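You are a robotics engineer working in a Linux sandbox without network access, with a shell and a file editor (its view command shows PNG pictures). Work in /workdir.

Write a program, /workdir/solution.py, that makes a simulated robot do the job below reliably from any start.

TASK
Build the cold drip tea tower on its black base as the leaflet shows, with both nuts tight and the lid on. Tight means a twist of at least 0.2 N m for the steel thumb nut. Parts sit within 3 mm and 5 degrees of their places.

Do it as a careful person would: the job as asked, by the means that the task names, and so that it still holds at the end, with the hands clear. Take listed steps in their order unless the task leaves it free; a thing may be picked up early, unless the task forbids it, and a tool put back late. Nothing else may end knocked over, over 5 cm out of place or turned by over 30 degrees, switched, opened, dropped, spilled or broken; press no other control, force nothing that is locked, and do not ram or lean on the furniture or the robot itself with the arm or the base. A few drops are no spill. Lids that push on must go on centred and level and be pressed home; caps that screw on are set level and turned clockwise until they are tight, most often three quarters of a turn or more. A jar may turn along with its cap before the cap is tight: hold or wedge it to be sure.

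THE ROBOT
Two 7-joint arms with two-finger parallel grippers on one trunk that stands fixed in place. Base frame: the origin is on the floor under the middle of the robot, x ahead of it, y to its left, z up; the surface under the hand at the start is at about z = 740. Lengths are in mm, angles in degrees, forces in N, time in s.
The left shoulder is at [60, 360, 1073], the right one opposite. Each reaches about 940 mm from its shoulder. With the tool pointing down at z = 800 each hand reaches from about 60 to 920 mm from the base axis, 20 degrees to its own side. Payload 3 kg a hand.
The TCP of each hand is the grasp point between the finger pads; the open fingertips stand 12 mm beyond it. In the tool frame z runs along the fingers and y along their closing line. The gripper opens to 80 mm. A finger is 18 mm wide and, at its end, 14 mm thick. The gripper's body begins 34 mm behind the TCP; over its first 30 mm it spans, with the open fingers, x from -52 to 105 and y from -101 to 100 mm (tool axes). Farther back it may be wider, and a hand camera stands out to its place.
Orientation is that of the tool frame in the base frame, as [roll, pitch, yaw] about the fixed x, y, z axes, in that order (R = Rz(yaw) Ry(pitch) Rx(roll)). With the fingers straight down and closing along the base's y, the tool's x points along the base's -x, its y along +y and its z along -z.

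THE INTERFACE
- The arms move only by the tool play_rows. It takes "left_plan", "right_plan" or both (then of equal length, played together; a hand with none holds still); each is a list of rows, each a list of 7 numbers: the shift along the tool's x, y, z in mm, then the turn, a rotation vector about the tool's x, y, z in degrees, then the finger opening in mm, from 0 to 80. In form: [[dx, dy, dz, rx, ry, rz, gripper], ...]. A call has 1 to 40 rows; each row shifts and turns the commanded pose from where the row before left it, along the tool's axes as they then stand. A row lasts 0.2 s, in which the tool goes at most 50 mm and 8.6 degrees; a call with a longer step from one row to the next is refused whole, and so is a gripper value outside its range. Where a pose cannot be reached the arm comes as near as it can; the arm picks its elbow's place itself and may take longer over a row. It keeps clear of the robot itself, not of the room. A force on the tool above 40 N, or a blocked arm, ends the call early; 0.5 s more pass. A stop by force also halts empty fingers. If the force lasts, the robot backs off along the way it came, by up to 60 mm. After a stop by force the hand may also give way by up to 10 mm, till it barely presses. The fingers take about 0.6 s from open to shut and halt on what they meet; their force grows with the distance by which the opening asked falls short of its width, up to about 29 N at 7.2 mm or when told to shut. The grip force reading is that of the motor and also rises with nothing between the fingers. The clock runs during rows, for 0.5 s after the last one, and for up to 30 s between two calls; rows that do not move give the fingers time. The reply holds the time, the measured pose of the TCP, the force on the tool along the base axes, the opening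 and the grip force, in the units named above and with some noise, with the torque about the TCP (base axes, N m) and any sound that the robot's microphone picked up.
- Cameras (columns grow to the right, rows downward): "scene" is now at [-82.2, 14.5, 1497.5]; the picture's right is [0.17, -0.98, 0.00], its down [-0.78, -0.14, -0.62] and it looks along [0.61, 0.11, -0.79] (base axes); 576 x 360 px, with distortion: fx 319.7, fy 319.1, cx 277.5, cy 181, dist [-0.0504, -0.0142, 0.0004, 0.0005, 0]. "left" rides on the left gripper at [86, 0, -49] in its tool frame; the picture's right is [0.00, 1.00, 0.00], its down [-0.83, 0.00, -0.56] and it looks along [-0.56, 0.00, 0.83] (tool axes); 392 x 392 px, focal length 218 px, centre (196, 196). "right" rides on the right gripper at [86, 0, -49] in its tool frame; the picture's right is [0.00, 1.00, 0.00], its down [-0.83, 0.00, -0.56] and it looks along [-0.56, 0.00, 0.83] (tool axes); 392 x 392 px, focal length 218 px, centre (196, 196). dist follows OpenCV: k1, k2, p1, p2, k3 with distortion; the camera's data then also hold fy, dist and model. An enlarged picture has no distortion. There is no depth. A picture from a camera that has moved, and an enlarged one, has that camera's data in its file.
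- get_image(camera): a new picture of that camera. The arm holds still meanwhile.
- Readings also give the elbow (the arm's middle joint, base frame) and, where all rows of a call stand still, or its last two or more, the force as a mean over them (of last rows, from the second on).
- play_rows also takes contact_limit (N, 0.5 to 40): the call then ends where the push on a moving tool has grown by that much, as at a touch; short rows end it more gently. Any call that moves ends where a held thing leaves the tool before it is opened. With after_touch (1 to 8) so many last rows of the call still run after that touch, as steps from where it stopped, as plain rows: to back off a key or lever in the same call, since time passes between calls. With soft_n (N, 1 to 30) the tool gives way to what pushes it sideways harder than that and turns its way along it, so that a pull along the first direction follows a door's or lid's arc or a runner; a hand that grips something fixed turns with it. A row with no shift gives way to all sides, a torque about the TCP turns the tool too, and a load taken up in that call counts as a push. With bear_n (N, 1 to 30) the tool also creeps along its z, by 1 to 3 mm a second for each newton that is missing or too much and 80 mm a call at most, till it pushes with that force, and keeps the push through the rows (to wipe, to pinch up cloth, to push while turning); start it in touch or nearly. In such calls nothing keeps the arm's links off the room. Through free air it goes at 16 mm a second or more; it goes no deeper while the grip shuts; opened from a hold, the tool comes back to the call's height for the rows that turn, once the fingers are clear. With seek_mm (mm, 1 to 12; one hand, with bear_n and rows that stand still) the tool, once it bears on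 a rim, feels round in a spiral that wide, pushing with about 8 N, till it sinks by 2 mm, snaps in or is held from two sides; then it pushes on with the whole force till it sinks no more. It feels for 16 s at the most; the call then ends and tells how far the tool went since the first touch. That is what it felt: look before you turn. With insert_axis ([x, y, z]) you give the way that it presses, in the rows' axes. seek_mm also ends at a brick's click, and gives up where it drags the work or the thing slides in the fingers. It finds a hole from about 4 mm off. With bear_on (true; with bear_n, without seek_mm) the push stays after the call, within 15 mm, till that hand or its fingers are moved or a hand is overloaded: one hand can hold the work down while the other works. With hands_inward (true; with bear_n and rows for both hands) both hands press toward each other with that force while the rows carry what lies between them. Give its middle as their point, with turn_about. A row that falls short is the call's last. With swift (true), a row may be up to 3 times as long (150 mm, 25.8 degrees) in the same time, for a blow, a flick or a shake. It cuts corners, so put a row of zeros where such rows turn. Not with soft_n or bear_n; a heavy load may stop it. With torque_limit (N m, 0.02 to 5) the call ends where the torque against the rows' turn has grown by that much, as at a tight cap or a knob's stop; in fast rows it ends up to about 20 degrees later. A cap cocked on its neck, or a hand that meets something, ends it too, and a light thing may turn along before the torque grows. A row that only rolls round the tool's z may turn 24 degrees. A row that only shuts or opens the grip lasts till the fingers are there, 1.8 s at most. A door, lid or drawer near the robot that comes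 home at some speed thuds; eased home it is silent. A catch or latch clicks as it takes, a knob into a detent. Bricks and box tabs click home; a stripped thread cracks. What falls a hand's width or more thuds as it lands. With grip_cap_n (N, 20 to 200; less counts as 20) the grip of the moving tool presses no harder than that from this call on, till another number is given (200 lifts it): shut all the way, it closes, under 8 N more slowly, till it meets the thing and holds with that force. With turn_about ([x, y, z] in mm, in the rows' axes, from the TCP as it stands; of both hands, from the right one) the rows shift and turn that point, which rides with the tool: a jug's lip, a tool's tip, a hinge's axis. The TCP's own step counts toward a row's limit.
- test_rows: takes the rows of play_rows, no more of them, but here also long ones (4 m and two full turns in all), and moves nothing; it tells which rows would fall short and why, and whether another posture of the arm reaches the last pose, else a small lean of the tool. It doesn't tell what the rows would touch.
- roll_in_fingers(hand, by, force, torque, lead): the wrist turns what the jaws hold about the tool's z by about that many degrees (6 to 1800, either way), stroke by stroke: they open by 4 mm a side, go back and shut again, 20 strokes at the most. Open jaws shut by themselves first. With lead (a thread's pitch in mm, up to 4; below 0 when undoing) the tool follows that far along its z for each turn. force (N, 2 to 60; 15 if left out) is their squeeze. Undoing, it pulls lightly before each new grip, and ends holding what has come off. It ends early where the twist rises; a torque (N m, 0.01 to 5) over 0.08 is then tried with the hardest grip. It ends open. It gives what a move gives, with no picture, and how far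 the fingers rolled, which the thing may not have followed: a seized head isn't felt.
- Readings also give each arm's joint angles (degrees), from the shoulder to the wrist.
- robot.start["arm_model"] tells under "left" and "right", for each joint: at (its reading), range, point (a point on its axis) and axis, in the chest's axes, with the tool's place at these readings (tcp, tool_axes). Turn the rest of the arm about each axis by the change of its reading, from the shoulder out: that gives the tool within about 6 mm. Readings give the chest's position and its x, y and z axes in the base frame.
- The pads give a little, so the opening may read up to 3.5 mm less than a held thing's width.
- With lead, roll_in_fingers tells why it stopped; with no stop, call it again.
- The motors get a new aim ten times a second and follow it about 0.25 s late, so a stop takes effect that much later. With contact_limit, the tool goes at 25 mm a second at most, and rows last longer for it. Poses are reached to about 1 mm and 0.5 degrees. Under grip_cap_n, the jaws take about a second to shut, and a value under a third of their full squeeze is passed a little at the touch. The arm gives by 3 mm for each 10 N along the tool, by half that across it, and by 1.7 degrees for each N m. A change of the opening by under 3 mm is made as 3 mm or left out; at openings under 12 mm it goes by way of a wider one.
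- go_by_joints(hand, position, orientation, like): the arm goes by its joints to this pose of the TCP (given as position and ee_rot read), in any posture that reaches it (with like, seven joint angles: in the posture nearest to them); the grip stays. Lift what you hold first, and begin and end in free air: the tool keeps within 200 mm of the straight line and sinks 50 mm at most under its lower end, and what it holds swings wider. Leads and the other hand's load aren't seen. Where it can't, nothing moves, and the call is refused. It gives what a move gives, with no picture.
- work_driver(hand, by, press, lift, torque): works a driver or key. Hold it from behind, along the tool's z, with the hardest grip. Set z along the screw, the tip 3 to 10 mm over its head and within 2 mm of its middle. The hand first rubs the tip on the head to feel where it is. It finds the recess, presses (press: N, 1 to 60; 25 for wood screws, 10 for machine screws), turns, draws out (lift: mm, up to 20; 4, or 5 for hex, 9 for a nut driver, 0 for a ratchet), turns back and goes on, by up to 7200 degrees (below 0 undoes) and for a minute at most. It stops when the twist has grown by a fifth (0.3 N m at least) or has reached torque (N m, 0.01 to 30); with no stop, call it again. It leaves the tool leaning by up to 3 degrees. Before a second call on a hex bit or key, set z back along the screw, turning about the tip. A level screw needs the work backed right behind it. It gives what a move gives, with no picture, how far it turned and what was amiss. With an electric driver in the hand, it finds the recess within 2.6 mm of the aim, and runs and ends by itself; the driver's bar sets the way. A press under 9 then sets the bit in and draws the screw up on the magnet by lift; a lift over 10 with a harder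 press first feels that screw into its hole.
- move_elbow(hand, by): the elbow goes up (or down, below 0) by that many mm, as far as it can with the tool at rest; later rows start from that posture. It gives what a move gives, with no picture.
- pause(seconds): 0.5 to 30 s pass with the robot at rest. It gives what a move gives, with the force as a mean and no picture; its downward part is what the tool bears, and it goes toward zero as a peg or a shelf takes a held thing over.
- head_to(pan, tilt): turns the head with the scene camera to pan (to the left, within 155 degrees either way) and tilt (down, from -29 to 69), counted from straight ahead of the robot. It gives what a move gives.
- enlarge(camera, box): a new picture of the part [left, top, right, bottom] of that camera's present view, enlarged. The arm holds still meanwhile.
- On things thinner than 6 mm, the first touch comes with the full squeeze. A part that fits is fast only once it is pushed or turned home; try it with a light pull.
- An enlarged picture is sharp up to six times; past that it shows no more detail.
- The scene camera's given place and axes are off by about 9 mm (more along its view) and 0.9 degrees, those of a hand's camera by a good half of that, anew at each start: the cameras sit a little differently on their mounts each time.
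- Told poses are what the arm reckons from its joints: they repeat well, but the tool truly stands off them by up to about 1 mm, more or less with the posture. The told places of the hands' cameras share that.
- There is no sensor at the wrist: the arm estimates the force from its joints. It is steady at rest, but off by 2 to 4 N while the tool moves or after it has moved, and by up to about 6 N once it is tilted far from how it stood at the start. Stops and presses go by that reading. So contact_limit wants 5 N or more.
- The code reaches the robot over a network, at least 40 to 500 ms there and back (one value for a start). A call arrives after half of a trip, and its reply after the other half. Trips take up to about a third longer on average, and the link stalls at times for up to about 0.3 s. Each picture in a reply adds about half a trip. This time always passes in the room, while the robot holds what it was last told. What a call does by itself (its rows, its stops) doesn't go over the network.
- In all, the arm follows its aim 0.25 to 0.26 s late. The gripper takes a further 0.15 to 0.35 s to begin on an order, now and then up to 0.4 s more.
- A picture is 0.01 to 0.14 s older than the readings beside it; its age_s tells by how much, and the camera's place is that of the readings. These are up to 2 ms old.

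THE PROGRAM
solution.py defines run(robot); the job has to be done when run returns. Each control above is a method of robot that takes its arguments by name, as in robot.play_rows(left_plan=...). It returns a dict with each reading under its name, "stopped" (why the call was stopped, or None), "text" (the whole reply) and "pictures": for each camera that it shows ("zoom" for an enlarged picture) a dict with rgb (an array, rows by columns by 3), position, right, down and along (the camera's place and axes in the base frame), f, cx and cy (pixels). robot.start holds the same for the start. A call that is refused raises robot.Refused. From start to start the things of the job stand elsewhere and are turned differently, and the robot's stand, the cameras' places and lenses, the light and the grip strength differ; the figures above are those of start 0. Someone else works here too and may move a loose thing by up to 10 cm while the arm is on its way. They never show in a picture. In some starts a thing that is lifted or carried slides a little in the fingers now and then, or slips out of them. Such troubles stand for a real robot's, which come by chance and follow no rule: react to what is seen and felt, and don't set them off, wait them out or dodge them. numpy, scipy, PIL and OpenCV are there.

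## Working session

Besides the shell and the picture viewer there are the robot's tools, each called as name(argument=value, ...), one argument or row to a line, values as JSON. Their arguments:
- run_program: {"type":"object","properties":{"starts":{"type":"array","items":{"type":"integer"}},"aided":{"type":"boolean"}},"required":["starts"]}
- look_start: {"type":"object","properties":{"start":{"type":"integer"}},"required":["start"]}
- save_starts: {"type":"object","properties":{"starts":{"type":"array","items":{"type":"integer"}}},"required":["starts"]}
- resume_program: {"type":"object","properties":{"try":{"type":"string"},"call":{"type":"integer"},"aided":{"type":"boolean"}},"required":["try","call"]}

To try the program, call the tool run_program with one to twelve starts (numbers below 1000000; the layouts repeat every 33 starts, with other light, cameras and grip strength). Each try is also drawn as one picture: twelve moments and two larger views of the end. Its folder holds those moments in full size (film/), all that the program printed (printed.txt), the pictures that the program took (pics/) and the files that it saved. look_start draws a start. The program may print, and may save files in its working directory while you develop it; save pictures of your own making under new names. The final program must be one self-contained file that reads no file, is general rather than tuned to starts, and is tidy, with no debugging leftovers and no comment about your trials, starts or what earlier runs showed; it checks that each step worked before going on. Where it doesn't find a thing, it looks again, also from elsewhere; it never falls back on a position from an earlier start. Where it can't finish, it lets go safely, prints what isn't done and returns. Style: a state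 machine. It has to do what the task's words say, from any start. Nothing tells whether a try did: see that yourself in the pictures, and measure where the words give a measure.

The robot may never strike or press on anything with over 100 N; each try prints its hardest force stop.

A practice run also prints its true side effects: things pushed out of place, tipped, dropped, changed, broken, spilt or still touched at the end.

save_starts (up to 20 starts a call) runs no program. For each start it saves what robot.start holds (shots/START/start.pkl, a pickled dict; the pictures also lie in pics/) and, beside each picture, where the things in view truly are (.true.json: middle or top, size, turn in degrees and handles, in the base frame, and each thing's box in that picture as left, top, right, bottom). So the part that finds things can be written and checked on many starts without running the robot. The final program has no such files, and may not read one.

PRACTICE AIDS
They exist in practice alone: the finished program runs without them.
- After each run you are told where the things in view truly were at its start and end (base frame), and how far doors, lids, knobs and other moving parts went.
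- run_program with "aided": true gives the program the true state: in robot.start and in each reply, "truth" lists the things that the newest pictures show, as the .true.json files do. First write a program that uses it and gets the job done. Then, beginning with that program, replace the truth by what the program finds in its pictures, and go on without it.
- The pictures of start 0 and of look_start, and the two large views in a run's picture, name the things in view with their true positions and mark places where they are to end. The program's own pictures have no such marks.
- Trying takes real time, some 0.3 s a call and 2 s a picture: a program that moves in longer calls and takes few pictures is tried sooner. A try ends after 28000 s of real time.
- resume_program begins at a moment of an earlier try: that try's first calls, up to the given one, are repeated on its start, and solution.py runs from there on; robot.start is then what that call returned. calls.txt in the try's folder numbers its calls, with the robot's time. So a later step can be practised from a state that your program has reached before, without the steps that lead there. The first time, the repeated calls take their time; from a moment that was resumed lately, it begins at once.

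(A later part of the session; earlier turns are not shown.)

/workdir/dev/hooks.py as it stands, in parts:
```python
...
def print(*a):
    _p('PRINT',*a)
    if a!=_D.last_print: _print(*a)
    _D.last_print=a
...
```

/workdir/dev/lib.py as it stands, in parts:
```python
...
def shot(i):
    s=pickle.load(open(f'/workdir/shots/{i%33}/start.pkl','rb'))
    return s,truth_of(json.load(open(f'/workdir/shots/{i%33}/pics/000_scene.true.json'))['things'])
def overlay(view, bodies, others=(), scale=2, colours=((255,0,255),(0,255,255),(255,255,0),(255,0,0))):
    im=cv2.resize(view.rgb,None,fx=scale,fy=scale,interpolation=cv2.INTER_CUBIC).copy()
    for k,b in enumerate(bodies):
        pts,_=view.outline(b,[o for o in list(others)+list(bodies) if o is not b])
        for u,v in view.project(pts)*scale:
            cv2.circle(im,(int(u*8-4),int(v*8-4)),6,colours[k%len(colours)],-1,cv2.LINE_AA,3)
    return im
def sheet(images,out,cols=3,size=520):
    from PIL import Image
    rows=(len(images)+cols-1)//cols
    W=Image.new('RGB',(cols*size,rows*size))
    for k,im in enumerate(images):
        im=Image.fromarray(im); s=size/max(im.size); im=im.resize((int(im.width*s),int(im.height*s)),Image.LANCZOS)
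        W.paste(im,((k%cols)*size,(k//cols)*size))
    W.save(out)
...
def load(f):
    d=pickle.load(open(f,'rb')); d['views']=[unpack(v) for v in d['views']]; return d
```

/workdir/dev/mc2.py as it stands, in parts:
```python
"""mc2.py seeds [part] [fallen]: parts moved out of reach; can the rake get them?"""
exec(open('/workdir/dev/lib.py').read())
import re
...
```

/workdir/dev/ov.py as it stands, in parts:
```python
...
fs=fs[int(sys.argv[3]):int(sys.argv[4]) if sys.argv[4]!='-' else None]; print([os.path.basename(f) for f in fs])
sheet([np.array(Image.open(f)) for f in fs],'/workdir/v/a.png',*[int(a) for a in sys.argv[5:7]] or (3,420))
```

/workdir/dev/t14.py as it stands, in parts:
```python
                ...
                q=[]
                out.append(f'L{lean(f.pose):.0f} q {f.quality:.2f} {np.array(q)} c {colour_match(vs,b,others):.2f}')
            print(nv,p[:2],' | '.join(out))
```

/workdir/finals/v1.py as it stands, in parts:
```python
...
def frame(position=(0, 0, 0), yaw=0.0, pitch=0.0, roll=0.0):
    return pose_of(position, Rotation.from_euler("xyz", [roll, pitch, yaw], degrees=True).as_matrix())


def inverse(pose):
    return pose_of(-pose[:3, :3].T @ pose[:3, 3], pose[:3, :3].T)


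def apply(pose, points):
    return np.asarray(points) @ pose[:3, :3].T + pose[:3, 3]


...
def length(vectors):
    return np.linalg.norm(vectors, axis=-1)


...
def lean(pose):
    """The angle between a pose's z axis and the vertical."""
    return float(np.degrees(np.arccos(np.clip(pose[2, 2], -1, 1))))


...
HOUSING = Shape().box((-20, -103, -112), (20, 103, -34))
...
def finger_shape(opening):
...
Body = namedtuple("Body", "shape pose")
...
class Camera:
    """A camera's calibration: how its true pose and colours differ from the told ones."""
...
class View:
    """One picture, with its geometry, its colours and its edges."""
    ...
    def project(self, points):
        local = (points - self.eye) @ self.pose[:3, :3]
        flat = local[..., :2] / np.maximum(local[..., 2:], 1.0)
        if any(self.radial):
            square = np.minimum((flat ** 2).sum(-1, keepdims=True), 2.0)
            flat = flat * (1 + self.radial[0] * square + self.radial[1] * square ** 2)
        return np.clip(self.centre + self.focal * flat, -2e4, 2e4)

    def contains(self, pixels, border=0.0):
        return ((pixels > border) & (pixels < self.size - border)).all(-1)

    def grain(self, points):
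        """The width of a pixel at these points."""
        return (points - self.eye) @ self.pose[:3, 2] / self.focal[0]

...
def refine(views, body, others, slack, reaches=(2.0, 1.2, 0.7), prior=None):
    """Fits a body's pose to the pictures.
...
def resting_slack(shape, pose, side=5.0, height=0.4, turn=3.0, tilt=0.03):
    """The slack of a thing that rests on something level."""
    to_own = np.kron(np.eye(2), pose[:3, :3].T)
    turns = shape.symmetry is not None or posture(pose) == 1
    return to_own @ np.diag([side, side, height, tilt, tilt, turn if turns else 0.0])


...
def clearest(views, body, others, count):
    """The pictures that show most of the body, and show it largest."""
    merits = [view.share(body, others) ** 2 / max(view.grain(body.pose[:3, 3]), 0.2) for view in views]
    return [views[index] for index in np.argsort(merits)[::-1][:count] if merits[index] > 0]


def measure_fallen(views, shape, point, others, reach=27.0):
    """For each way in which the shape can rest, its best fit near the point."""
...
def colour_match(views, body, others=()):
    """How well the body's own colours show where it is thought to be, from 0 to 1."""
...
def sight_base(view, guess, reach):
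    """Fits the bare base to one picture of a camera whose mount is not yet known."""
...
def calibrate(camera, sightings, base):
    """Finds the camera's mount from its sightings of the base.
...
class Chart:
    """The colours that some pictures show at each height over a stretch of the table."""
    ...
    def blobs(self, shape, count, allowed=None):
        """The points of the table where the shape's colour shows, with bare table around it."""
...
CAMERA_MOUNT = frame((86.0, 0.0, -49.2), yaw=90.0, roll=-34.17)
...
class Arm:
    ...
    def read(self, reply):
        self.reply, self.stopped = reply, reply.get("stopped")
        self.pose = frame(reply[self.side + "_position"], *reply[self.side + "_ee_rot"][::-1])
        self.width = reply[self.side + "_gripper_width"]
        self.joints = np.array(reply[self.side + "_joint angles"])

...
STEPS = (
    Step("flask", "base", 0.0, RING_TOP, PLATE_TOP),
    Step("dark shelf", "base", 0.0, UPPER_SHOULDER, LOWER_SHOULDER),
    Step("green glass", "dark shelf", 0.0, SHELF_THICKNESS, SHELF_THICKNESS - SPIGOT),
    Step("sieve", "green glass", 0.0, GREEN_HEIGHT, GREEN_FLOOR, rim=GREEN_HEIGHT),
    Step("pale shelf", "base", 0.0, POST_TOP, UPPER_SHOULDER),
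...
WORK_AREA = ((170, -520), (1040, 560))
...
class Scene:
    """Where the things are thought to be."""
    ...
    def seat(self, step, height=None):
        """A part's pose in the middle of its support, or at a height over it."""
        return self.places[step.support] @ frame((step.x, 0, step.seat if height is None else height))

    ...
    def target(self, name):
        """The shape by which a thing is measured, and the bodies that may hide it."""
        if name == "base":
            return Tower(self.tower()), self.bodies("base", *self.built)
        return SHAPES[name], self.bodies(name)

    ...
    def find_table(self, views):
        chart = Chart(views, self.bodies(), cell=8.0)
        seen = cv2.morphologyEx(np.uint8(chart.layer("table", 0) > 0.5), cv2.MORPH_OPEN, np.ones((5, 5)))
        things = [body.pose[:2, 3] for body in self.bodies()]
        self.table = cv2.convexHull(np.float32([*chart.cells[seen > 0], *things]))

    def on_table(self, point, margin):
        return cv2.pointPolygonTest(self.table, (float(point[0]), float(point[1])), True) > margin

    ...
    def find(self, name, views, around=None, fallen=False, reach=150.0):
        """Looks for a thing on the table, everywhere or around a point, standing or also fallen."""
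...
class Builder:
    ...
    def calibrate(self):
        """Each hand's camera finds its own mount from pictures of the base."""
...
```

```bash
cd /workdir && export OMP_NUM_THREADS=1 && cat dev/lib.py | head -60; mkdir -p /tmp/mc; (for p in flask sieve lid; do timeout 280 python3 dev/mc.py "range(80)" "$p" > "/tmp/mc/a_$p.txt" 2>&1; done) & (for p in "green glass" "blue glass" "first nut"; do timeout 180 python3 dev/mc.py "range(80)" "$p" > "/tmp/mc/a_$p.txt" 2>&1; done); wait; for f in /tmp/mc/a_*; do echo "$f $(wc -l < "$f") $(grep -c FAIL "$f")"; done; grep -h FAIL /tmp/mc/a_* | cut -c1-150
```

```text
import pickle,json,time,sys,glob,os
_src=''.join(open(f).read()+'\n' for f in sorted(glob.glob('/workdir/src/*.py')))
open('/tmp/_lib_src.py','w').write(_src)
exec(compile(_src,'/tmp/_lib_src.py','exec'))
np.set_printoptions(precision=2,suppress=True,linewidth=200)
NAMES={'tea tower base':'base','amber tea flask':'flask','green leaf glass':'green glass','blue water glass':'blue glass','dark lower shelf':'dark shelf','pale upper shelf':'pale shelf','leaf sieve':'sieve','wooden tower lid':'lid','steel thumb nut':'first nut','tea tower leaflet':'leaflet'}
def truth_of(things):
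    T={}
    for t in things:
        n=NAMES.get(t['name'])
        if n is None: continue
        if n in T: n='second nut'
        T[n]=frame([*t['centre'][:2],t['centre'][2]-t['size'][2]/2],t['yaw'])
    return T
def shot(i):
    s=pickle.load(open(f'/workdir/shots/{i%33}/start.pkl','rb'))
    return s,truth_of(json.load(open(f'/workdir/shots/{i%33}/pics/000_scene.true.json'))['things'])
def overlay(view, bodies, others=(), scale=2, colours=((255,0,255),(0,255,255),(255,255,0),(255,0,0))):
    im=cv2.resize(view.rgb,None,fx=scale,fy=scale,interpolation=cv2.INTER_CUBIC).copy()
    for k,b in enumerate(bodies):
        pts,_=view.outline(b,[o for o in list(others)+list(bodies) if o is not b])
        for u,v in view.project(pts)*scale:
            cv2.circle(im,(int(u*8-4),int(v*8-4)),6,colours[k%len(colours)],-1,cv2.LINE_AA,3)
    return im
def sheet(images,out,cols=3,size=520):
    from PIL import Image
    rows=(len(images)+cols-1)//cols
    W=Image.new('RGB',(cols*size,rows*size))
    for k,im in enumerate(images):
        im=Image.fromarray(im); s=size/max(im.size); im=im.resize((int(im.width*s),int(im.height*s)),Image.LANCZOS)
        W.paste(im,((k%cols)*size,(k//cols)*size))
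    W.save(out)
def topview(places,extra=(),title=''):
    im=np.full((700,700,3),255,np.uint8)
    def px(p): return np.stack([350-(p[...,1]-50)*0.7,700-(p[...,0]-100)*0.7],-1)
    for n,p in places.items():
        for h in SHAPES[n].hulls:
            cv2.polylines(im,[cv2.convexHull(px(apply(p,h)).astype(np.int32))],True,(0,0,0),1)
        cv2.putText(im,n,tuple(px(p[:3,3]).astype(int).tolist()),0,0.45,(200,0,0),1)
    for b in extra:
        for h in b.shape.hulls:
            cv2.polylines(im,[cv2.convexHull(px(apply(b.pose,h)).astype(np.int32))],True,(0,0,255),1)
    for y in (360,-360): cv2.circle(im,tuple(px(np.array([60,y])).astype(int).tolist()),int(800*0.7),(0,160,0),1)
    cv2.putText(im,title,(5,20),0,0.7,(0,0,0),2)
    return im
def unpack(d):
    cam=Camera(); cam.mount=d['mount']; cam.tints=list(d['tints'])
    t=d['told']; v=View(dict(rgb=d['rgb'],right=t[:3,0],down=t[:3,1],along=t[:3,2],position=t[:3,3],f=d['focal'][0],cx=d['centre'][0],cy=d['centre'][1]),cam)
    v.nominal=d['nominal']; v.pose=v.nominal@cam.mount; v.eye=v.pose[:3,3]; v.tool=d['tool']
    v.riders=[Body(s,inverse(CAMERA_MOUNT)) for s in (HOUSING,finger_shape(round(d['width'])))]
    return v
def load(f):
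    d=pickle.load(open(f,'rb')); d['views']=[unpack(v) for v in d['views']]; return d
Still running in the background as job /tmp/bash_jobs.1000/6e84144eb38b (pid 10026).
```

```bash
cd /workdir; cat /tmp/bash_jobs.1000/6e84144eb38b/rc 2>/dev/null; for f in /tmp/mc/a_*; do echo "$f $(wc -l < "$f") $(grep -c FAIL "$f")"; done; grep -h FAIL /tmp/mc/a_* | cut -c1-150
```

```text
0
/tmp/mc/a_blue glass.txt 20 0
/tmp/mc/a_first nut.txt 49 5
/tmp/mc/a_flask.txt 41 4
/tmp/mc/a_green glass.txt 32 3
/tmp/mc/a_lid.txt 50 1
/tmp/mc/a_sieve.txt 80 20
15 first nut lean 47 r500 3s FAIL neither hand can get at the pa free without []
23 first nut lean 47 r372 3s FAIL neither hand can get at the pa free without ['blue glass', 'ALL-LOOSE']
25 first nut lean 90 r418 2s FAIL neither hand can get at the pa free without ['second nut', 'leaflet', 'ALL-LOOSE']
34 first nut lean 47 r577 3s FAIL neither hand can get at the pa free without []
41 first nut lean 90 r528 2s FAIL neither hand can get at the pa free without ['leaflet']
5 flask lean 180 r944 7s FAIL neither hand can get at the pa free without []
6 flask lean 180 r946 6s FAIL neither hand can get at the pa free without []
21 flask lean 90 r947 2s FAIL neither hand can get at the pa free without []
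36 flask lean 90 r852 4s FAIL neither hand can get at the pa free without ['green glass', 'ALL-LOOSE']
4 green glass lean 180 r923 5s FAIL neither hand can get at the pa free without []
14 green glass lean 180 r932 5s FAIL neither hand can get at the pa free without []
29 green glass lean 180 r852 6s FAIL neither hand can get at the pa free without ['leaflet']
34 lid lean 137 r567 5s FAIL neither hand can get at the pa free without ['leaflet']
0 sieve lean 106 r395 4s FAIL neither hand can get at the pa free without []
2 sieve lean 106 r503 4s FAIL neither hand can get at the pa free without ['blue glass', 'ALL-LOOSE']
8 sieve lean 106 r332 3s FAIL neither hand can get at the pa free without ['blue glass', 'ALL-LOOSE']
10 sieve lean 106 r426 1s FAIL neither hand can get at the pa free without ['leaflet']
12 sieve lean 106 r647 2s FAIL neither hand can get at the pa free without ['leaflet']
15 sieve lean 106 r494 3s FAIL neither hand can get at the pa free without []
22 sieve lean 106 r504 3s FAIL neither hand can get at the pa free without []
26 sieve lean 106 r602 3s FAIL neither hand can get at the pa free without []
35 sieve lean 106 r472 4s FAIL neither hand can get at the pa free without ['leaflet']
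40 sieve lean 106 r420 3s FAIL neither hand can get at the pa free without ['lid', 'ALL-LOOSE']
45 sieve lean 106 r613 2s FAIL neither hand can get at the pa free without ['leaflet']
53 sieve lean 106 r550 3s FAIL neither hand can get at the pa free without ['blue glass', 'ALL-LOOSE']
55 sieve lean 106 r542 2s FAIL neither hand can get at the pa free without []
68 sieve lean 106 r365 3s FAIL neither hand can get at the pa free without ['leaflet']
69 sieve lean 106 r436 3s FAIL neither hand can get at the pa free without ['blue glass', 'ALL-LOOSE']
72 sieve lean 106 r539 4s FAIL neither hand can get at the pa free without ['lid', 'ALL-LOOSE']
73 sieve lean 106 r386 4s FAIL neither hand can get at the pa free without []
76 sieve lean 106 r432 1s FAIL neither hand can get at the pa free without ['leaflet']
78 sieve lean 106 r620 3s FAIL neither hand can get at the pa free without []
79 sieve lean 106 r442 3s FAIL neither hand can get at the pa free without ['blue glass', 'ALL-LOOSE']
```

```bash
cd /workdir && cat runs/022_start79/pics/020_zoom.json; echo; cat runs/022_start79/pics/019_left.json; echo; ls runs/022_start79/pics | grep png | wc -l; ls runs/022_start79/pics | grep png | tail -3; ls runs/022_start77/pics | grep png | wc -l; ls runs/022_start77/pics | grep png | tr '\n' ' ' | cut -c1-1500; grep -c . runs/022_start77/calls.txt
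```

```text
{"position": [324.2, 138.8, 1178.9], "right": [0.6434, 0.7655, -0.0017], "down": [0.6324, -0.5303, 0.5646], "along": [0.4313, -0.3643, -0.8254], "f": 409.5, "cx": 219.4, "cy": 189.4, "age_s": 0.043}
{"position": [324.3, 138.8, 1178.8], "right": [0.6433, 0.7656, -0.0017], "down": [0.6325, -0.5302, 0.5646], "along": [0.4313, -0.3643, -0.8254], "f": 218.3, "cx": 196.0, "cy": 196.0, "age_s": 0.047}
452
995_zoom.png
996_zoom.png
997_zoom.png
372
000_left.png 000_right.png 000_scene.png 012_scene.png 018_left.png 019_zoom.png 022_zoom.png 025_zoom.png 028_zoom.png 032_zoom.png 034_zoom.png 044_right.png 045_zoom.png 049_zoom.png 052_zoom.png 055_zoom.png 059_zoom.png 062_zoom.png 066_zoom.png 067_zoom.png 068_zoom.png 069_zoom.png 075_zoom.png 076_zoom.png 077_zoom.png 078_zoom.png 089_zoom.png 090_right.png 094_zoom.png 096_zoom.png 1002_zoom.png 1003_zoom.png 1004_zoom.png 1005_zoom.png 1010_zoom.png 1011_zoom.png 1012_zoom.png 1013_zoom.png 1020_zoom.png 1021_zoom.png 1022_zoom.png 1023_zoom.png 1032_zoom.png 1033_zoom.png 1034_zoom.png 1035_zoom.png 103_right.png 1047_zoom.png 1048_right.png 1051_zoom.png 1053_zoom.png 1057_zoom.png 1061_right.png 1071_zoom.png 1072_right.png 1076_zoom.png 1080_zoom.png 1086_zoom.png 108_zoom.png 1094_zoom.png 1095_zoom.png 1096_zoom.png 1097_zoom.png 1102_zoom.png 1103_zoom.png 1104_zoom.png 1105_zoom.png 1112_zoom.png 1113_zoom.png 1114_zoom.png 1115_zoom.png 1124_zoom.png 1125_zoom.png 1126_zoom.png 1127_zoom.png 1132_zoom.png 1133_left.png 1145_zoom.png 1146_right.png 1149_zoom.png 1151_zoom.png 1155_zoom.png 1159_right.png 1170_zoom.png 1171_right.png 1175_zoom.png 1177_zoom.png 1183_right.png 1186_zoom.png 1199_zoom.png 1200_zoom.png 1204_zoom.png 1205_right.png 1210_zoom.png 1212_zoom.png 1219_right.png 1222_zoom.png 1235_zoom.png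 1236_zoom.png 123_zoom.png 1247_zoom.png 1248_left.png 124_zoom.png 1251_zoom.png 1253_zoom.png 1259_left.png 1262_zoom.png 1272_zoom.png 1273_zo
1214
```

```bash
cd /workdir && grep -n "PRINT" runs/021_start70/log.txt; n=$(grep -n "PRINT set_down" runs/021_start70/log.txt | cut -d: -f1); sed -n "$((n-32)),$((n+3))p" runs/021_start70/log.txt | cut -c1-260
```

```text
228:[ 291.2 c158] PRINT lift, dark shelf: the part has left the fingers
458:[ 590.3 c320] PRINT lift, sieve: the part has left the fingers
568:[ 770.7 c409] PRINT set_down, sieve: the part has left the fingers
1053:[1656.3 c725] PRINT The tower is built.
[ 724.0 c389]   lower TOUCH 
[ 725.4 c390]     rows1 r [641.4, 21.6, 757.6] [179.4, -37.2, 133.0] F [-0.9, 1.5, 1.5] M [-0.41, -0.01, 0.07] w 16.0 j [23, 59, 4, 75, 37, 63, 50]  
[ 726.8 c391]     rows1 r [641.4, 21.6, 757.6] [179.4, -37.2, 133.0] F [-1.0, 1.4, 1.4] M [-0.41, -0.02, 0.06] w 39.8 j [23, 59, 4, 75, 37, 63, 50]  
[ 730.9 c392]     rows17 r [640.2, 20.6, 1011.4] [179.4, -37.2, 133.0] F [0.4, 0.4, -0.4] M [-0.12, 0.09, 0.0] w 39.8 j [22, 36, 4, 77, 34, 81, 62]  
[ 730.9 c392] STATE choose sieve cpu 115 pics 105
[ 730.9 c392]   choose sieve right RELAY w 14 tilt 38 gap 22 ease 39 [642.99  20.57 757.85] part lean 106
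[ 730.9 c392] STATE approach sieve cpu 119 pics 105
[ 736.0 c393]     rows1 r [640.2, 20.7, 1011.3] [179.4, -37.2, 133.0] F [0.5, 0.4, -0.3] M [-0.11, 0.09, 0.01] w 39.8 j [22, 36, 4, 77, 34, 81, 62]  
[ 736.0 c393]   route right 3 top 1011
[ 737.1 c394]     go_by_joints r [642.8, 20.8, 1012.0] [-179.9, -37.8, 132.0] F [0.2, 1.9, 0.0] M [-0.35, 0.1, 0.02] w 39.8 j [23, 37, 1, 76, 35, 82, 62]  
[ 737.1 c395]   accept inspect sieve True q [0.7  0.68 0.35 0.27] col 0.30 [609.53  54.95 761.92] yaw 132.00 lean 106.01 moved [-1.94 -0.62 -0.23] | truth-est [-0.47  1.25  0.02] yaw -115.0 tilt 106
[ 737.1 c396] STATE grasp sieve cpu 120 pics 107
[ 739.8 c397]     rows2 r [640.5, 19.8, 1011.8] [179.8, -38.0, 133.1] F [0.4, 0.9, 0.7] M [-0.28, 0.17, 0.1] w 39.8 j [23, 37, 1, 76, 35, 83, 61]  
[ 748.5 c398]     rows40 r [642.7, 19.4, 812.2] [179.8, -38.0, 133.1] F [0.3, 0.7, 0.7] M [-0.14, 0.08, 0.05] w 39.8 j [23, 53, 3, 77, 37, 68, 52]  
[ 750.0 c399]     rows4 r [643.0, 19.4, 792.2] [179.8, -38.0, 133.1] F [-0.8, 0.9, 1.1] M [-0.3, 0.02, 0.03] w 39.8 j [23, 56, 3, 76, 37, 67, 51]  
[ 750.0 c399]   lower free 
[ 750.0 c400]   accept inspect sieve True q [0.67 0.66 0.23 0.21] col 0.26 [609.63  55.22 761.31] yaw 132.00 lean 106.02 moved [ 0.09  0.27 -0.61] | truth-est [-0.48  1.05  0.64] yaw -115.0 tilt 106
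[ 752.1 c401]     rows2 r [641.7, 20.4, 792.2] [179.8, -38.0, 133.1] F [0.0, 1.0, 0.8] M [-0.27, 0.1, 0.04] w 39.8 j [23, 56, 3, 76, 37, 66, 51]  
[ 752.1 c401]   steer err [-0.13  0.2  -0.21] [ 0.08 -0.05 -0.11]
[ 755.9 c402]     rows15 r [642.1, 20.7, 757.9] [179.8, -38.0, 133.1] F [-0.5, 0.7, 1.5] M [-0.37, 0.07, 0.07] w 39.8 j [23, 60, 3, 74, 37, 65, 50]  
[ 755.9 c402]   lower free 
[ 755.9 c403]   accept confirm sieve True q [0.66] col 0.27 [609.81  55.04 761.49] yaw 132.00 lean 106.03 moved [ 0.19 -0.18  0.18] | truth-est [-0.65  1.25  0.47] yaw -115.0 tilt 106
[ 755.9 c403]   steer err [-0.27 -0.21 -0.74] [ 0.07 -0.04 -0.17]
[ 757.7 c404]     rows1 r [642.0, 20.6, 757.9] [179.8, -38.0, 133.1] F [-0.3, 0.8, 1.4] M [-0.38, 0.09, 0.08] w 14.8 j [23, 60, 3, 74, 37, 65, 50]  
[ 759.0 c405]     rows1 r [642.0, 20.6, 757.9] [179.8, -38.0, 133.1] F [-0.4, 0.7, 1.4] M [-0.38, 0.08, 0.08] w 12.9 j [23, 60, 3, 74, 37, 65, 50]  
[ 759.0 c405] STATE lift sieve cpu 121 pics 109
[ 763.1 c406]     rows17 r [640.4, 19.6, 1011.3] [179.8, -38.0, 133.1] F [0.2, 1.0, -0.2] M [-0.22, 0.11, 0.17] w 12.9 j [22, 37, 2, 76, 35, 82, 61]  
[ 763.1 c406] STATE set_down sieve cpu 121 pics 109
[ 763.1 c407]   held sieve q 0.78 foot [40.36  0.21 25.37] moved [ 1.02  0.21 -0.82] turn [-0.03  0.73  0.09] | truth-est [ 0.07 -0.06 -0.87] yaw -115.0 tilt 106
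[ 763.1 c407]   route right 4 top 1049
[ 768.0 c408]     go_by_joints r [640.0, 19.3, 1047.8] [179.9, -38.0, 133.0] F [-0.3, 1.3, -0.6] M [-0.18, 0.04, 0.17] w 12.9 j [22, 36, 2, 73, 34, 86, 64]  
[ 770.7 c409]     go_by_joints r [600.7, -8.7, 1050.0] [-179.8, 5.2, -149.6] F [0.4, 0.9, 0.5] M [-0.16, 0.04, 0.03] w 1.7 j [32, 15, 1, 103, -1, 56, 3] stopped (right hand): the held thing left the tool ['heard: thud']
[ 770.7 c409] PRINT set_down, sieve: the part has left the fingers
[ 770.7 c409] STATE recover sieve cpu 125 pics 110
[ 771.6 c410]     rows1 r [600.7, -8.6, 1049.8] [-179.8, 5.2, -149.6] F [0.3, 1.0, 0.4] M [-0.17, 0.03, 0.02] w 1.7 j [32, 15, 1, 103, -1, 56, 3]  
[ 772.7 c411]     rows1 r [600.7, -8.6, 1049.8] [-179.8, 5.2, -149.6] F [0.3, 1.1, 0.5] M [-0.18, 0.03, 0.03] w 19.9 j [32, 15, 1, 103, -1, 56, 3]  
```

```bash
cd /workdir && export OMP_NUM_THREADS=1 && cat > dev/replay.py <<'E'
"offline views of a run without hooks"
exec(open('/workdir/dev/lib.py').read())
from PIL import Image
def pictures(run):
    out=[]
    for f in sorted(glob.glob(f'/workdir/runs/{run}/pics/*.json'),key=lambda f:int(os.path.basename(f).split('_')[0])):
        if f.endswith('true.json') or 'scene' in f or os.path.basename(f).startswith('000'): continue
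        d=json.load(open(f)); d['file']=f[:-5]+'.png'; d['n']=int(os.path.basename(f).split('_')[0]); d['kind']=os.path.basename(f)[:-5].split('_')[1]; out.append(d)
    return out
def view_of(d,cam,width=80):
    v=View(dict(d,rgb=np.array(Image.open(d['file']).convert('RGB'))),cam); v.tool=v.nominal@inverse(CAMERA_MOUNT); v.n=d['n']
    v.riders=[Body(s,inverse(CAMERA_MOUNT)) for s in (HOUSING,finger_shape(width))]; return v
def cameras(run,base):
    P=pictures(run); cams={}; i=0
    for side in('left','right'):
        while P[i]['kind']!=side: i+=1
        i+=1; cam=cams[side]=Camera(); S=[]; b=base
        while len(S)<6 and P[i]['kind']!='right'*(side=='left') and not (P[i]['f']>420 and abs(P[i]['f']-427.9)<1):
            fit,s=sight_base(view_of(P[i],cam),b,25.0); i+=1
            if fit.quality>0.6: S.append(s); b,miss=calibrate(cam,S,b)
        print(side,len(S),f'{miss:.2f}',b[:3,3],cam.mount[:3,3])
    return P,cams
def surveys(P,cams):
    "groups of 4 quarter pictures"
    G=[]; i=0
    while i<len(P)-3:
        q=P[i:i+4]
        if all(abs(p['f']-q[0]['f'])<.1 and length(np.subtract(p['position'],q[0]['position']))<1 for p in q):
            tool=View(dict(q[0],rgb=np.zeros((4,4,3))),Camera()).told@inverse(CAMERA_MOUNT)
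            G.append((('left' if tool[1,3]>0 else 'right'),tool[:3,3],q)); i+=4
        else: i+=1
    return G
E
cat > dev/t30.py <<'E'
exec(open('/workdir/dev/replay.py').read())
for run,n in (('022_start79',79),('022_start77',77)):
    s,T=shot(n); P,cams=cameras(run,T['base']); G=surveys(P,cams)
    print([(g[2][0]['n'],g[0][0],int(g[1][0])) for g in G][:60])
    pickle.dump(({k:c.mount for k,c in cams.items()}),open(f'/tmp/cams{n}.pkl','wb'))
E
python3 dev/t30.py
```

```text
left 6 0.26 [479.74 -18.41 740.  ] [-2.18 -4.43  2.72]
right 6 0.38 [480.08 -18.52 740.  ] [-3.26 -3.65  6.44]
[(70, 'r', 470), (80, 'l', 469), (226, 'r', 470), (234, 'l', 469), (245, 'r', 679), (258, 'l', 678), (394, 'r', 469), (402, 'l', 469), (413, 'r', 680), (425, 'l', 679), (437, 'r', 380), (447, 'l', 379), (458, 'r', 640), (468, 'l', 639), (480, 'r', 420), (492, 'l', 419), (505, 'r', 470), (513, 'l', 468), (523, 'r', 680), (536, 'l', 679), (547, 'r', 380), (557, 'l', 379), (568, 'r', 640), (578, 'l', 640), (590, 'r', 420), (602, 'l', 419), (615, 'r', 470), (623, 'l', 469), (633, 'r', 680), (645, 'l', 679), (657, 'r', 380), (667, 'l', 379), (677, 'r', 640), (688, 'l', 640), (699, 'r', 420), (711, 'l', 419), (724, 'r', 470), (732, 'l', 469), (742, 'r', 680), (755, 'l', 679), (766, 'r', 380), (776, 'l', 379), (787, 'r', 640), (797, 'l', 639), (808, 'r', 420), (821, 'l', 418), (833, 'r', 470), (841, 'l', 469), (851, 'r', 680), (864, 'l', 679), (875, 'r', 379), (885, 'l', 379), (895, 'r', 640), (906, 'l', 639), (917, 'r', 420), (929, 'l', 419), (942, 'r', 470), (950, 'l', 469), (960, 'r', 680), (972, 'l', 679)]
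left 6 0.47 [495.44 152.61 740.  ] [  0.9   -5.16 -12.46]
right 6 0.38 [496.08 152.8  740.  ] [ 1.35 -1.3  -0.82]
[(66, 'r', 471), (75, 'l', 469), (260, 'r', 470), (269, 'l', 468), (279, 'r', 680), (292, 'l', 678), (304, 'r', 379), (314, 'l', 379), (325, 'r', 641), (335, 'l', 639), (347, 'r', 420), (359, 'l', 418), (372, 'r', 470), (380, 'l', 469), (390, 'r', 680), (403, 'l', 679), (415, 'r', 380), (425, 'l', 379), (436, 'r', 640), (446, 'l', 638), (458, 'r', 420), (470, 'l', 419), (483, 'r', 470), (491, 'l', 469), (501, 'r', 680), (513, 'l', 679), (550, 'r', 470), (558, 'l', 469), (568, 'r', 680), (580, 'l', 679), (602, 'r', 471), (610, 'l', 469), (620, 'r', 680), (633, 'l', 679), (644, 'r', 380), (654, 'l', 379), (665, 'r', 640), (675, 'l', 639), (687, 'r', 421), (699, 'l', 419), (711, 'r', 471), (720, 'l', 469), (730, 'r', 681), (742, 'l', 678), (815, 'r', 471), (823, 'l', 469), (833, 'r', 680), (1002, 'r', 470), (1010, 'l', 469), (1020, 'r', 679), (1032, 'l', 679), (1094, 'r', 470), (1102, 'l', 469), (1112, 'r', 680), (1124, 'l', 679)]
```

```bash
cd /workdir && export OMP_NUM_THREADS=1 && cat > dev/t31.py <<'E'
exec(open('/workdir/dev/replay.py').read())
run,n,lo,hi=sys.argv[1],int(sys.argv[1][-2:]),int(sys.argv[2]),int(sys.argv[3])
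P=pictures(run); cams={k:Camera() for k in('left','right')}
for k,m in pickle.load(open(f'/tmp/cams{n}.pkl','rb')).items(): cams[k].mount=m
G=[g for g in surveys(P,cams) if lo<=g[2][0]['n']<=hi]
V=[view_of(d,cams[g[0]]) for g in G for d in g[2]]
ims=[]
if len(sys.argv)>4:
    pt=np.array(eval(sys.argv[4]),float)
    for v in V:
        u=v.project(pt)
        if v.contains(u,10):
            r=int(70/v.grain(pt)); im=cv2.copyMakeBorder(v.rgb,r,r,r,r,0)[int(u[1]):int(u[1])+2*r,int(u[0]):int(u[0])+2*r]
            im=cv2.resize(im,(380,380),interpolation=cv2.INTER_CUBIC); cv2.putText(im,str(v.n),(5,20),0,.6,(255,255,0),2); ims.append(im)
    sheet(ims[:12],'/workdir/v/a.png',4,380)
else:
    for g in G[:6]:
        vs=[view_of(d,cams[g[0]]).rgb for d in g[2]]; ims.append(np.hstack([np.vstack(vs[:2]),np.vstack(vs[2:])]))
    sheet(ims,'/workdir/v/b.png',3,640)
E
python3 dev/t31.py 022_start79 394 495 "[441,225,756]"; python3 dev/t31.py 022_start77 260 320
```

```text
(no output)
```

View /workdir/v/a.png

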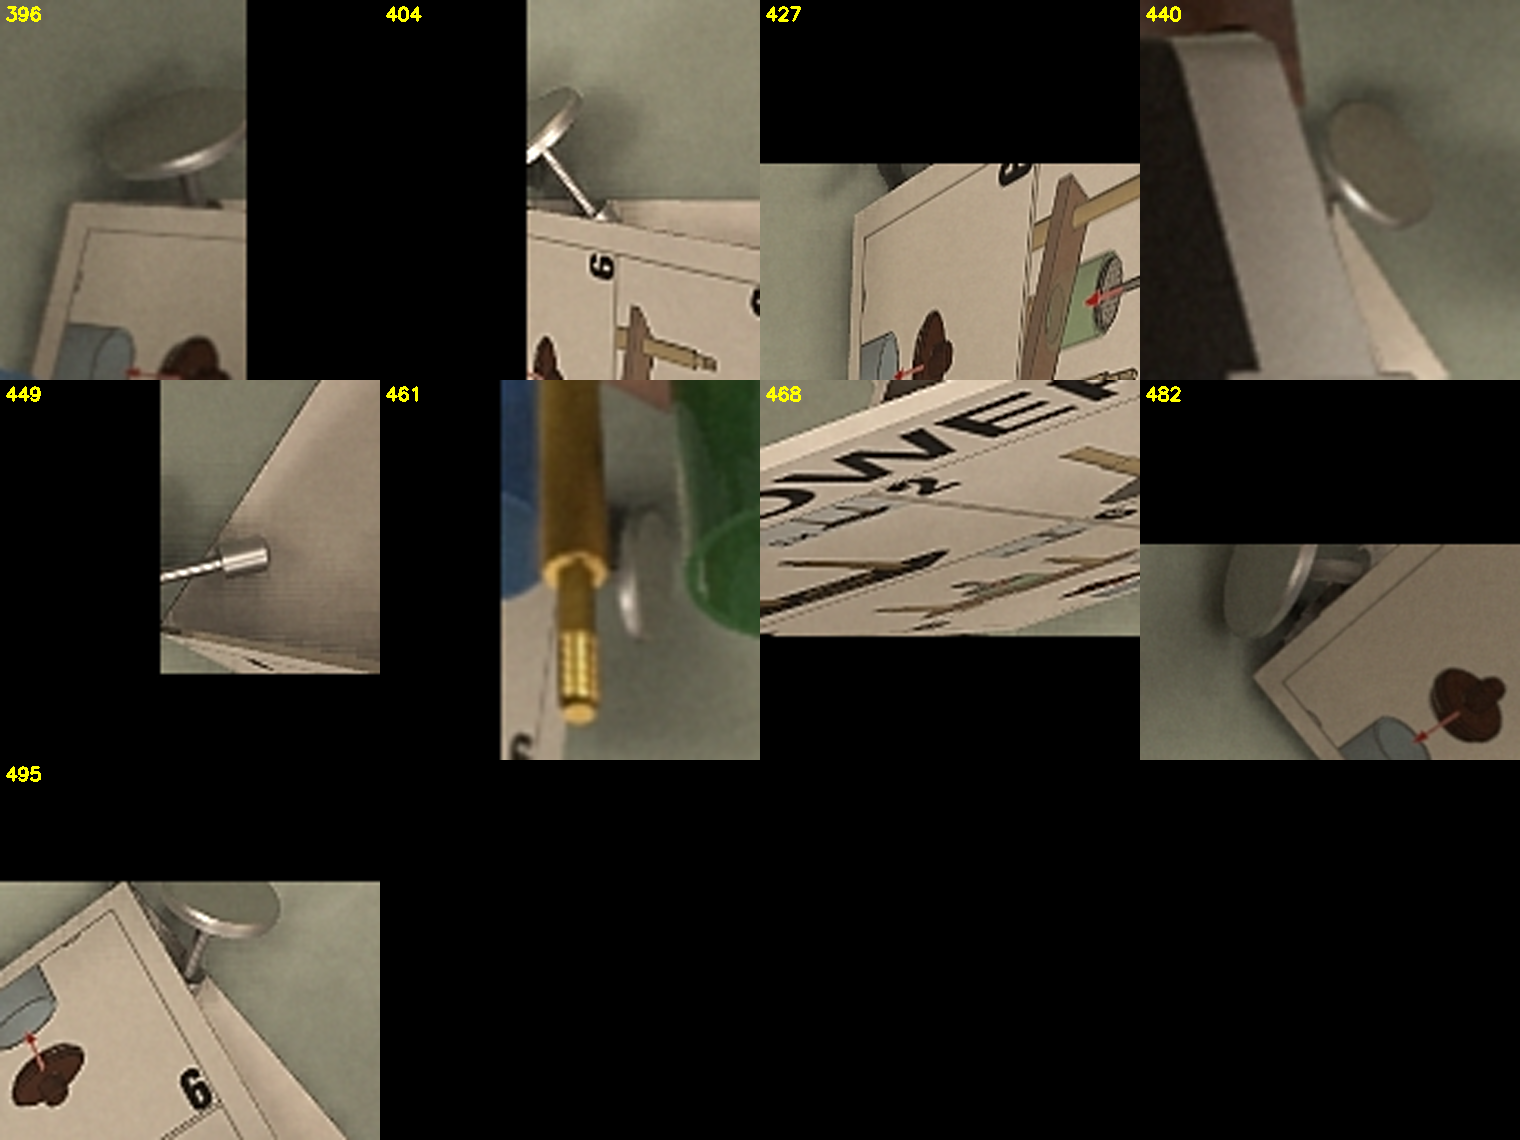

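View /workdir/v/b.png

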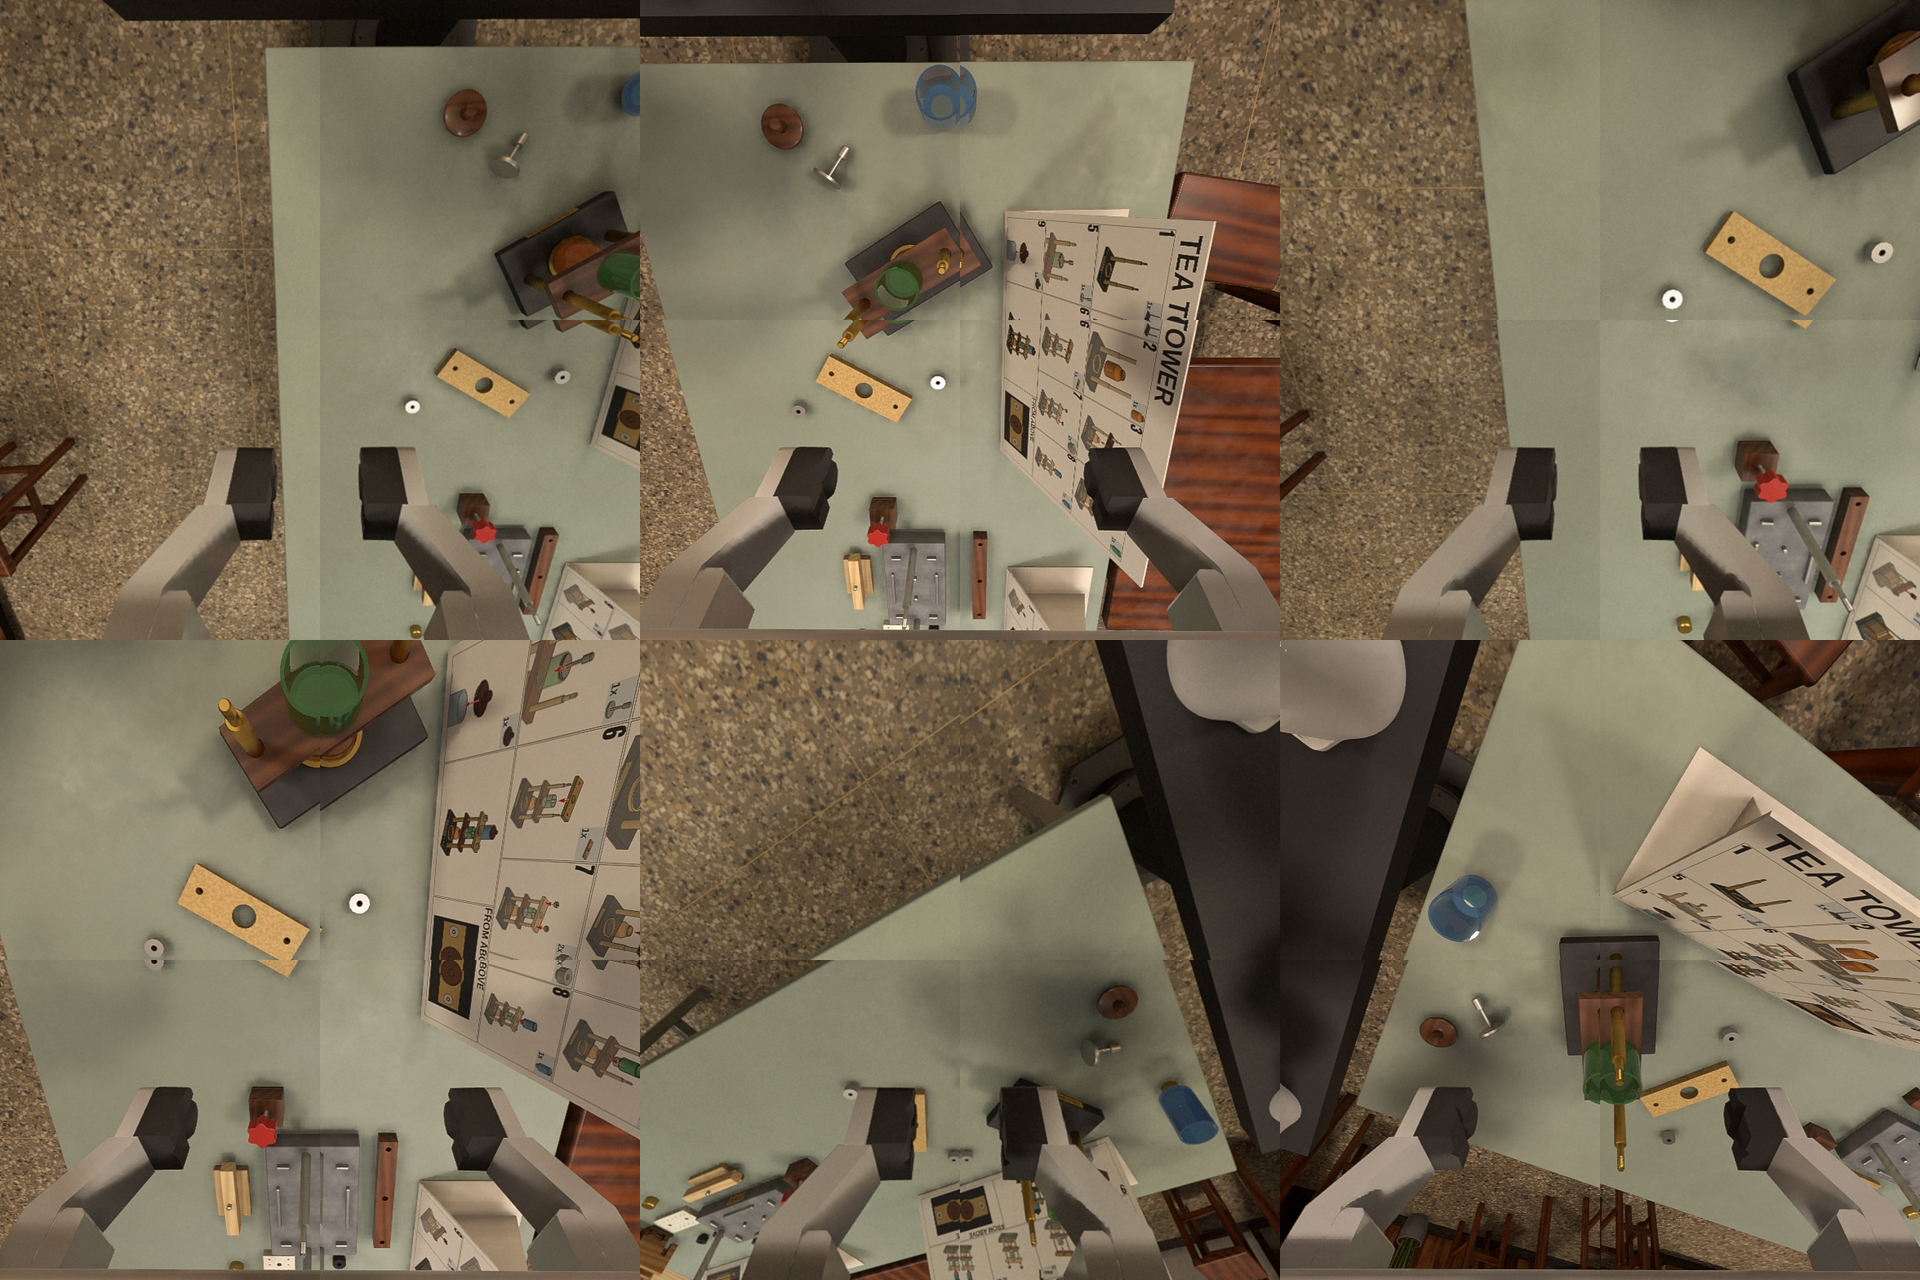

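```bash
cd /workdir && export OMP_NUM_THREADS=1 && cat > dev/t32.py <<'E'
exec(open('/workdir/dev/replay.py').read())
run,n,lo,hi=sys.argv[1],int(sys.argv[1][-2:]),int(sys.argv[2]),int(sys.argv[3])
P=pictures(run); cams={k:Camera() for k in('left','right')}
for k,m in pickle.load(open(f'/tmp/cams{n}.pkl','rb')).items(): cams[k].mount=m
G=[g for g in surveys(P,cams) if lo<=g[2][0]['n']<=hi]
V=[view_of(d,cams[g[0]],80 if g[0]=='left' else 40) for g in G for d in g[2]]
s,T=shot(n); sc=Scene(); sc.places=dict(T)
for st in STEPS[:3]: sc.places[st.part]=sc.seat(st); sc.built.append(st.part)
del sc.places['sieve']; sc.disturbed=True; sc.find_table(V)
shape,others=sc.target('sieve'); chart=Chart(V,others,*WORK_AREA); ims=[]
for pt in chart.blobs(shape,10):
    fits=measure_fallen(V,shape,pt,others)
    print(pt,sc.on_table(pt,-10),[(f'{lean(f.pose):.0f}',round(f.quality,2),round(colour_match(V,Body(shape,f.pose),others),2)) for f in fits])
    if fits and not ims:
        f=max(fits,key=lambda f:f.quality)
        for v in clearest(V,Body(shape,frame(pt)),others,4):
            im=overlay(v,[Body(shape,f.pose)],others,4); u=(v.project(apply(f.pose,shape.middle))*4).astype(int); r=int(200/v.grain(pt))
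            ims.append(cv2.copyMakeBorder(im,r,r,r,r,0)[u[1]:u[1]+2*r,u[0]:u[0]+2*r]); print(v.n, refine([v],Body(shape,f.pose),others,resting_slack(shape,f.pose)).quality, (refine([v],Body(shape,f.pose),others,resting_slack(shape,f.pose)).pose-f.pose)[:3,3])
print(sc.find('sieve',V,fallen=True))
if ims: sheet(ims,'/workdir/v/a.png',4,400)
E
python3 dev/t32.py 022_start77 260 365
```

```text
[346.  52. 740.] True [('0', np.float64(0.2), np.float32(0.12)), ('106', np.float64(0.37), np.float32(0.2)), ('106', np.float64(0.19), np.float32(0.15))]
361 0.5505572940746724 [-0.88 -0.09 -0.08]
349 0.45122269273121274 [ 0.15 -0.12 -0.  ]
262 0.4871828055820362 [ 0.34  0.22 -0.04]
269 0.3955892876506551 [-1.21  0.5  -0.03]
[942. 516. 740.] True [('0', np.float64(0.2), np.float32(0.0)), ('106', np.float64(0.26), np.float32(0.0)), ('106', np.float64(0.2), np.float32(0.0))]
[972. 516. 740.] True [('0', np.float64(0.15), np.float32(0.05)), ('106', np.float64(0.26), np.float32(0.0)), ('106', np.float64(0.2), np.float32(0.0))]
[942.  64. 740.] True [('0', np.float64(0.25), np.float32(0.0)), ('106', np.float64(0.25), np.float32(0.02)), ('106', np.float64(0.21), np.float32(0.0))]
[912. 516. 740.] True [('0', np.float64(0.2), np.float32(0.0)), ('106', np.float64(0.29), np.float32(0.0))]
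[954.  92. 740.] True [('0', np.float64(0.25), np.float32(0.0)), ('106', np.float64(0.25), np.float32(0.01)), ('106', np.float64(0.21), np.float32(0.0))]
[ 826. -294.  740.] False [('0', np.float64(0.25), np.float32(0.0)), ('106', np.float64(0.27), np.float32(0.0)), ('106', np.float64(0.23), np.float32(0.0))]
[ 960. -282.  740.] True [('0', np.float64(0.25), np.float32(0.0)), ('106', np.float64(0.29), np.float32(0.0)), ('106', np.float64(0.19), np.float32(0.0))]
[370.  34. 740.] True [('0', np.float64(0.2), np.float32(0.12)), ('106', np.float64(0.37), np.float32(0.2)), ('106', np.float64(0.22), np.float32(0.16))]
[1020.  164.  740.] True [('0', np.float64(0.15), np.float32(0.14)), ('106', np.float64(0.19), np.float32(0.01)), ('106', np.float64(0.15), np.float32(0.0))]
False
```

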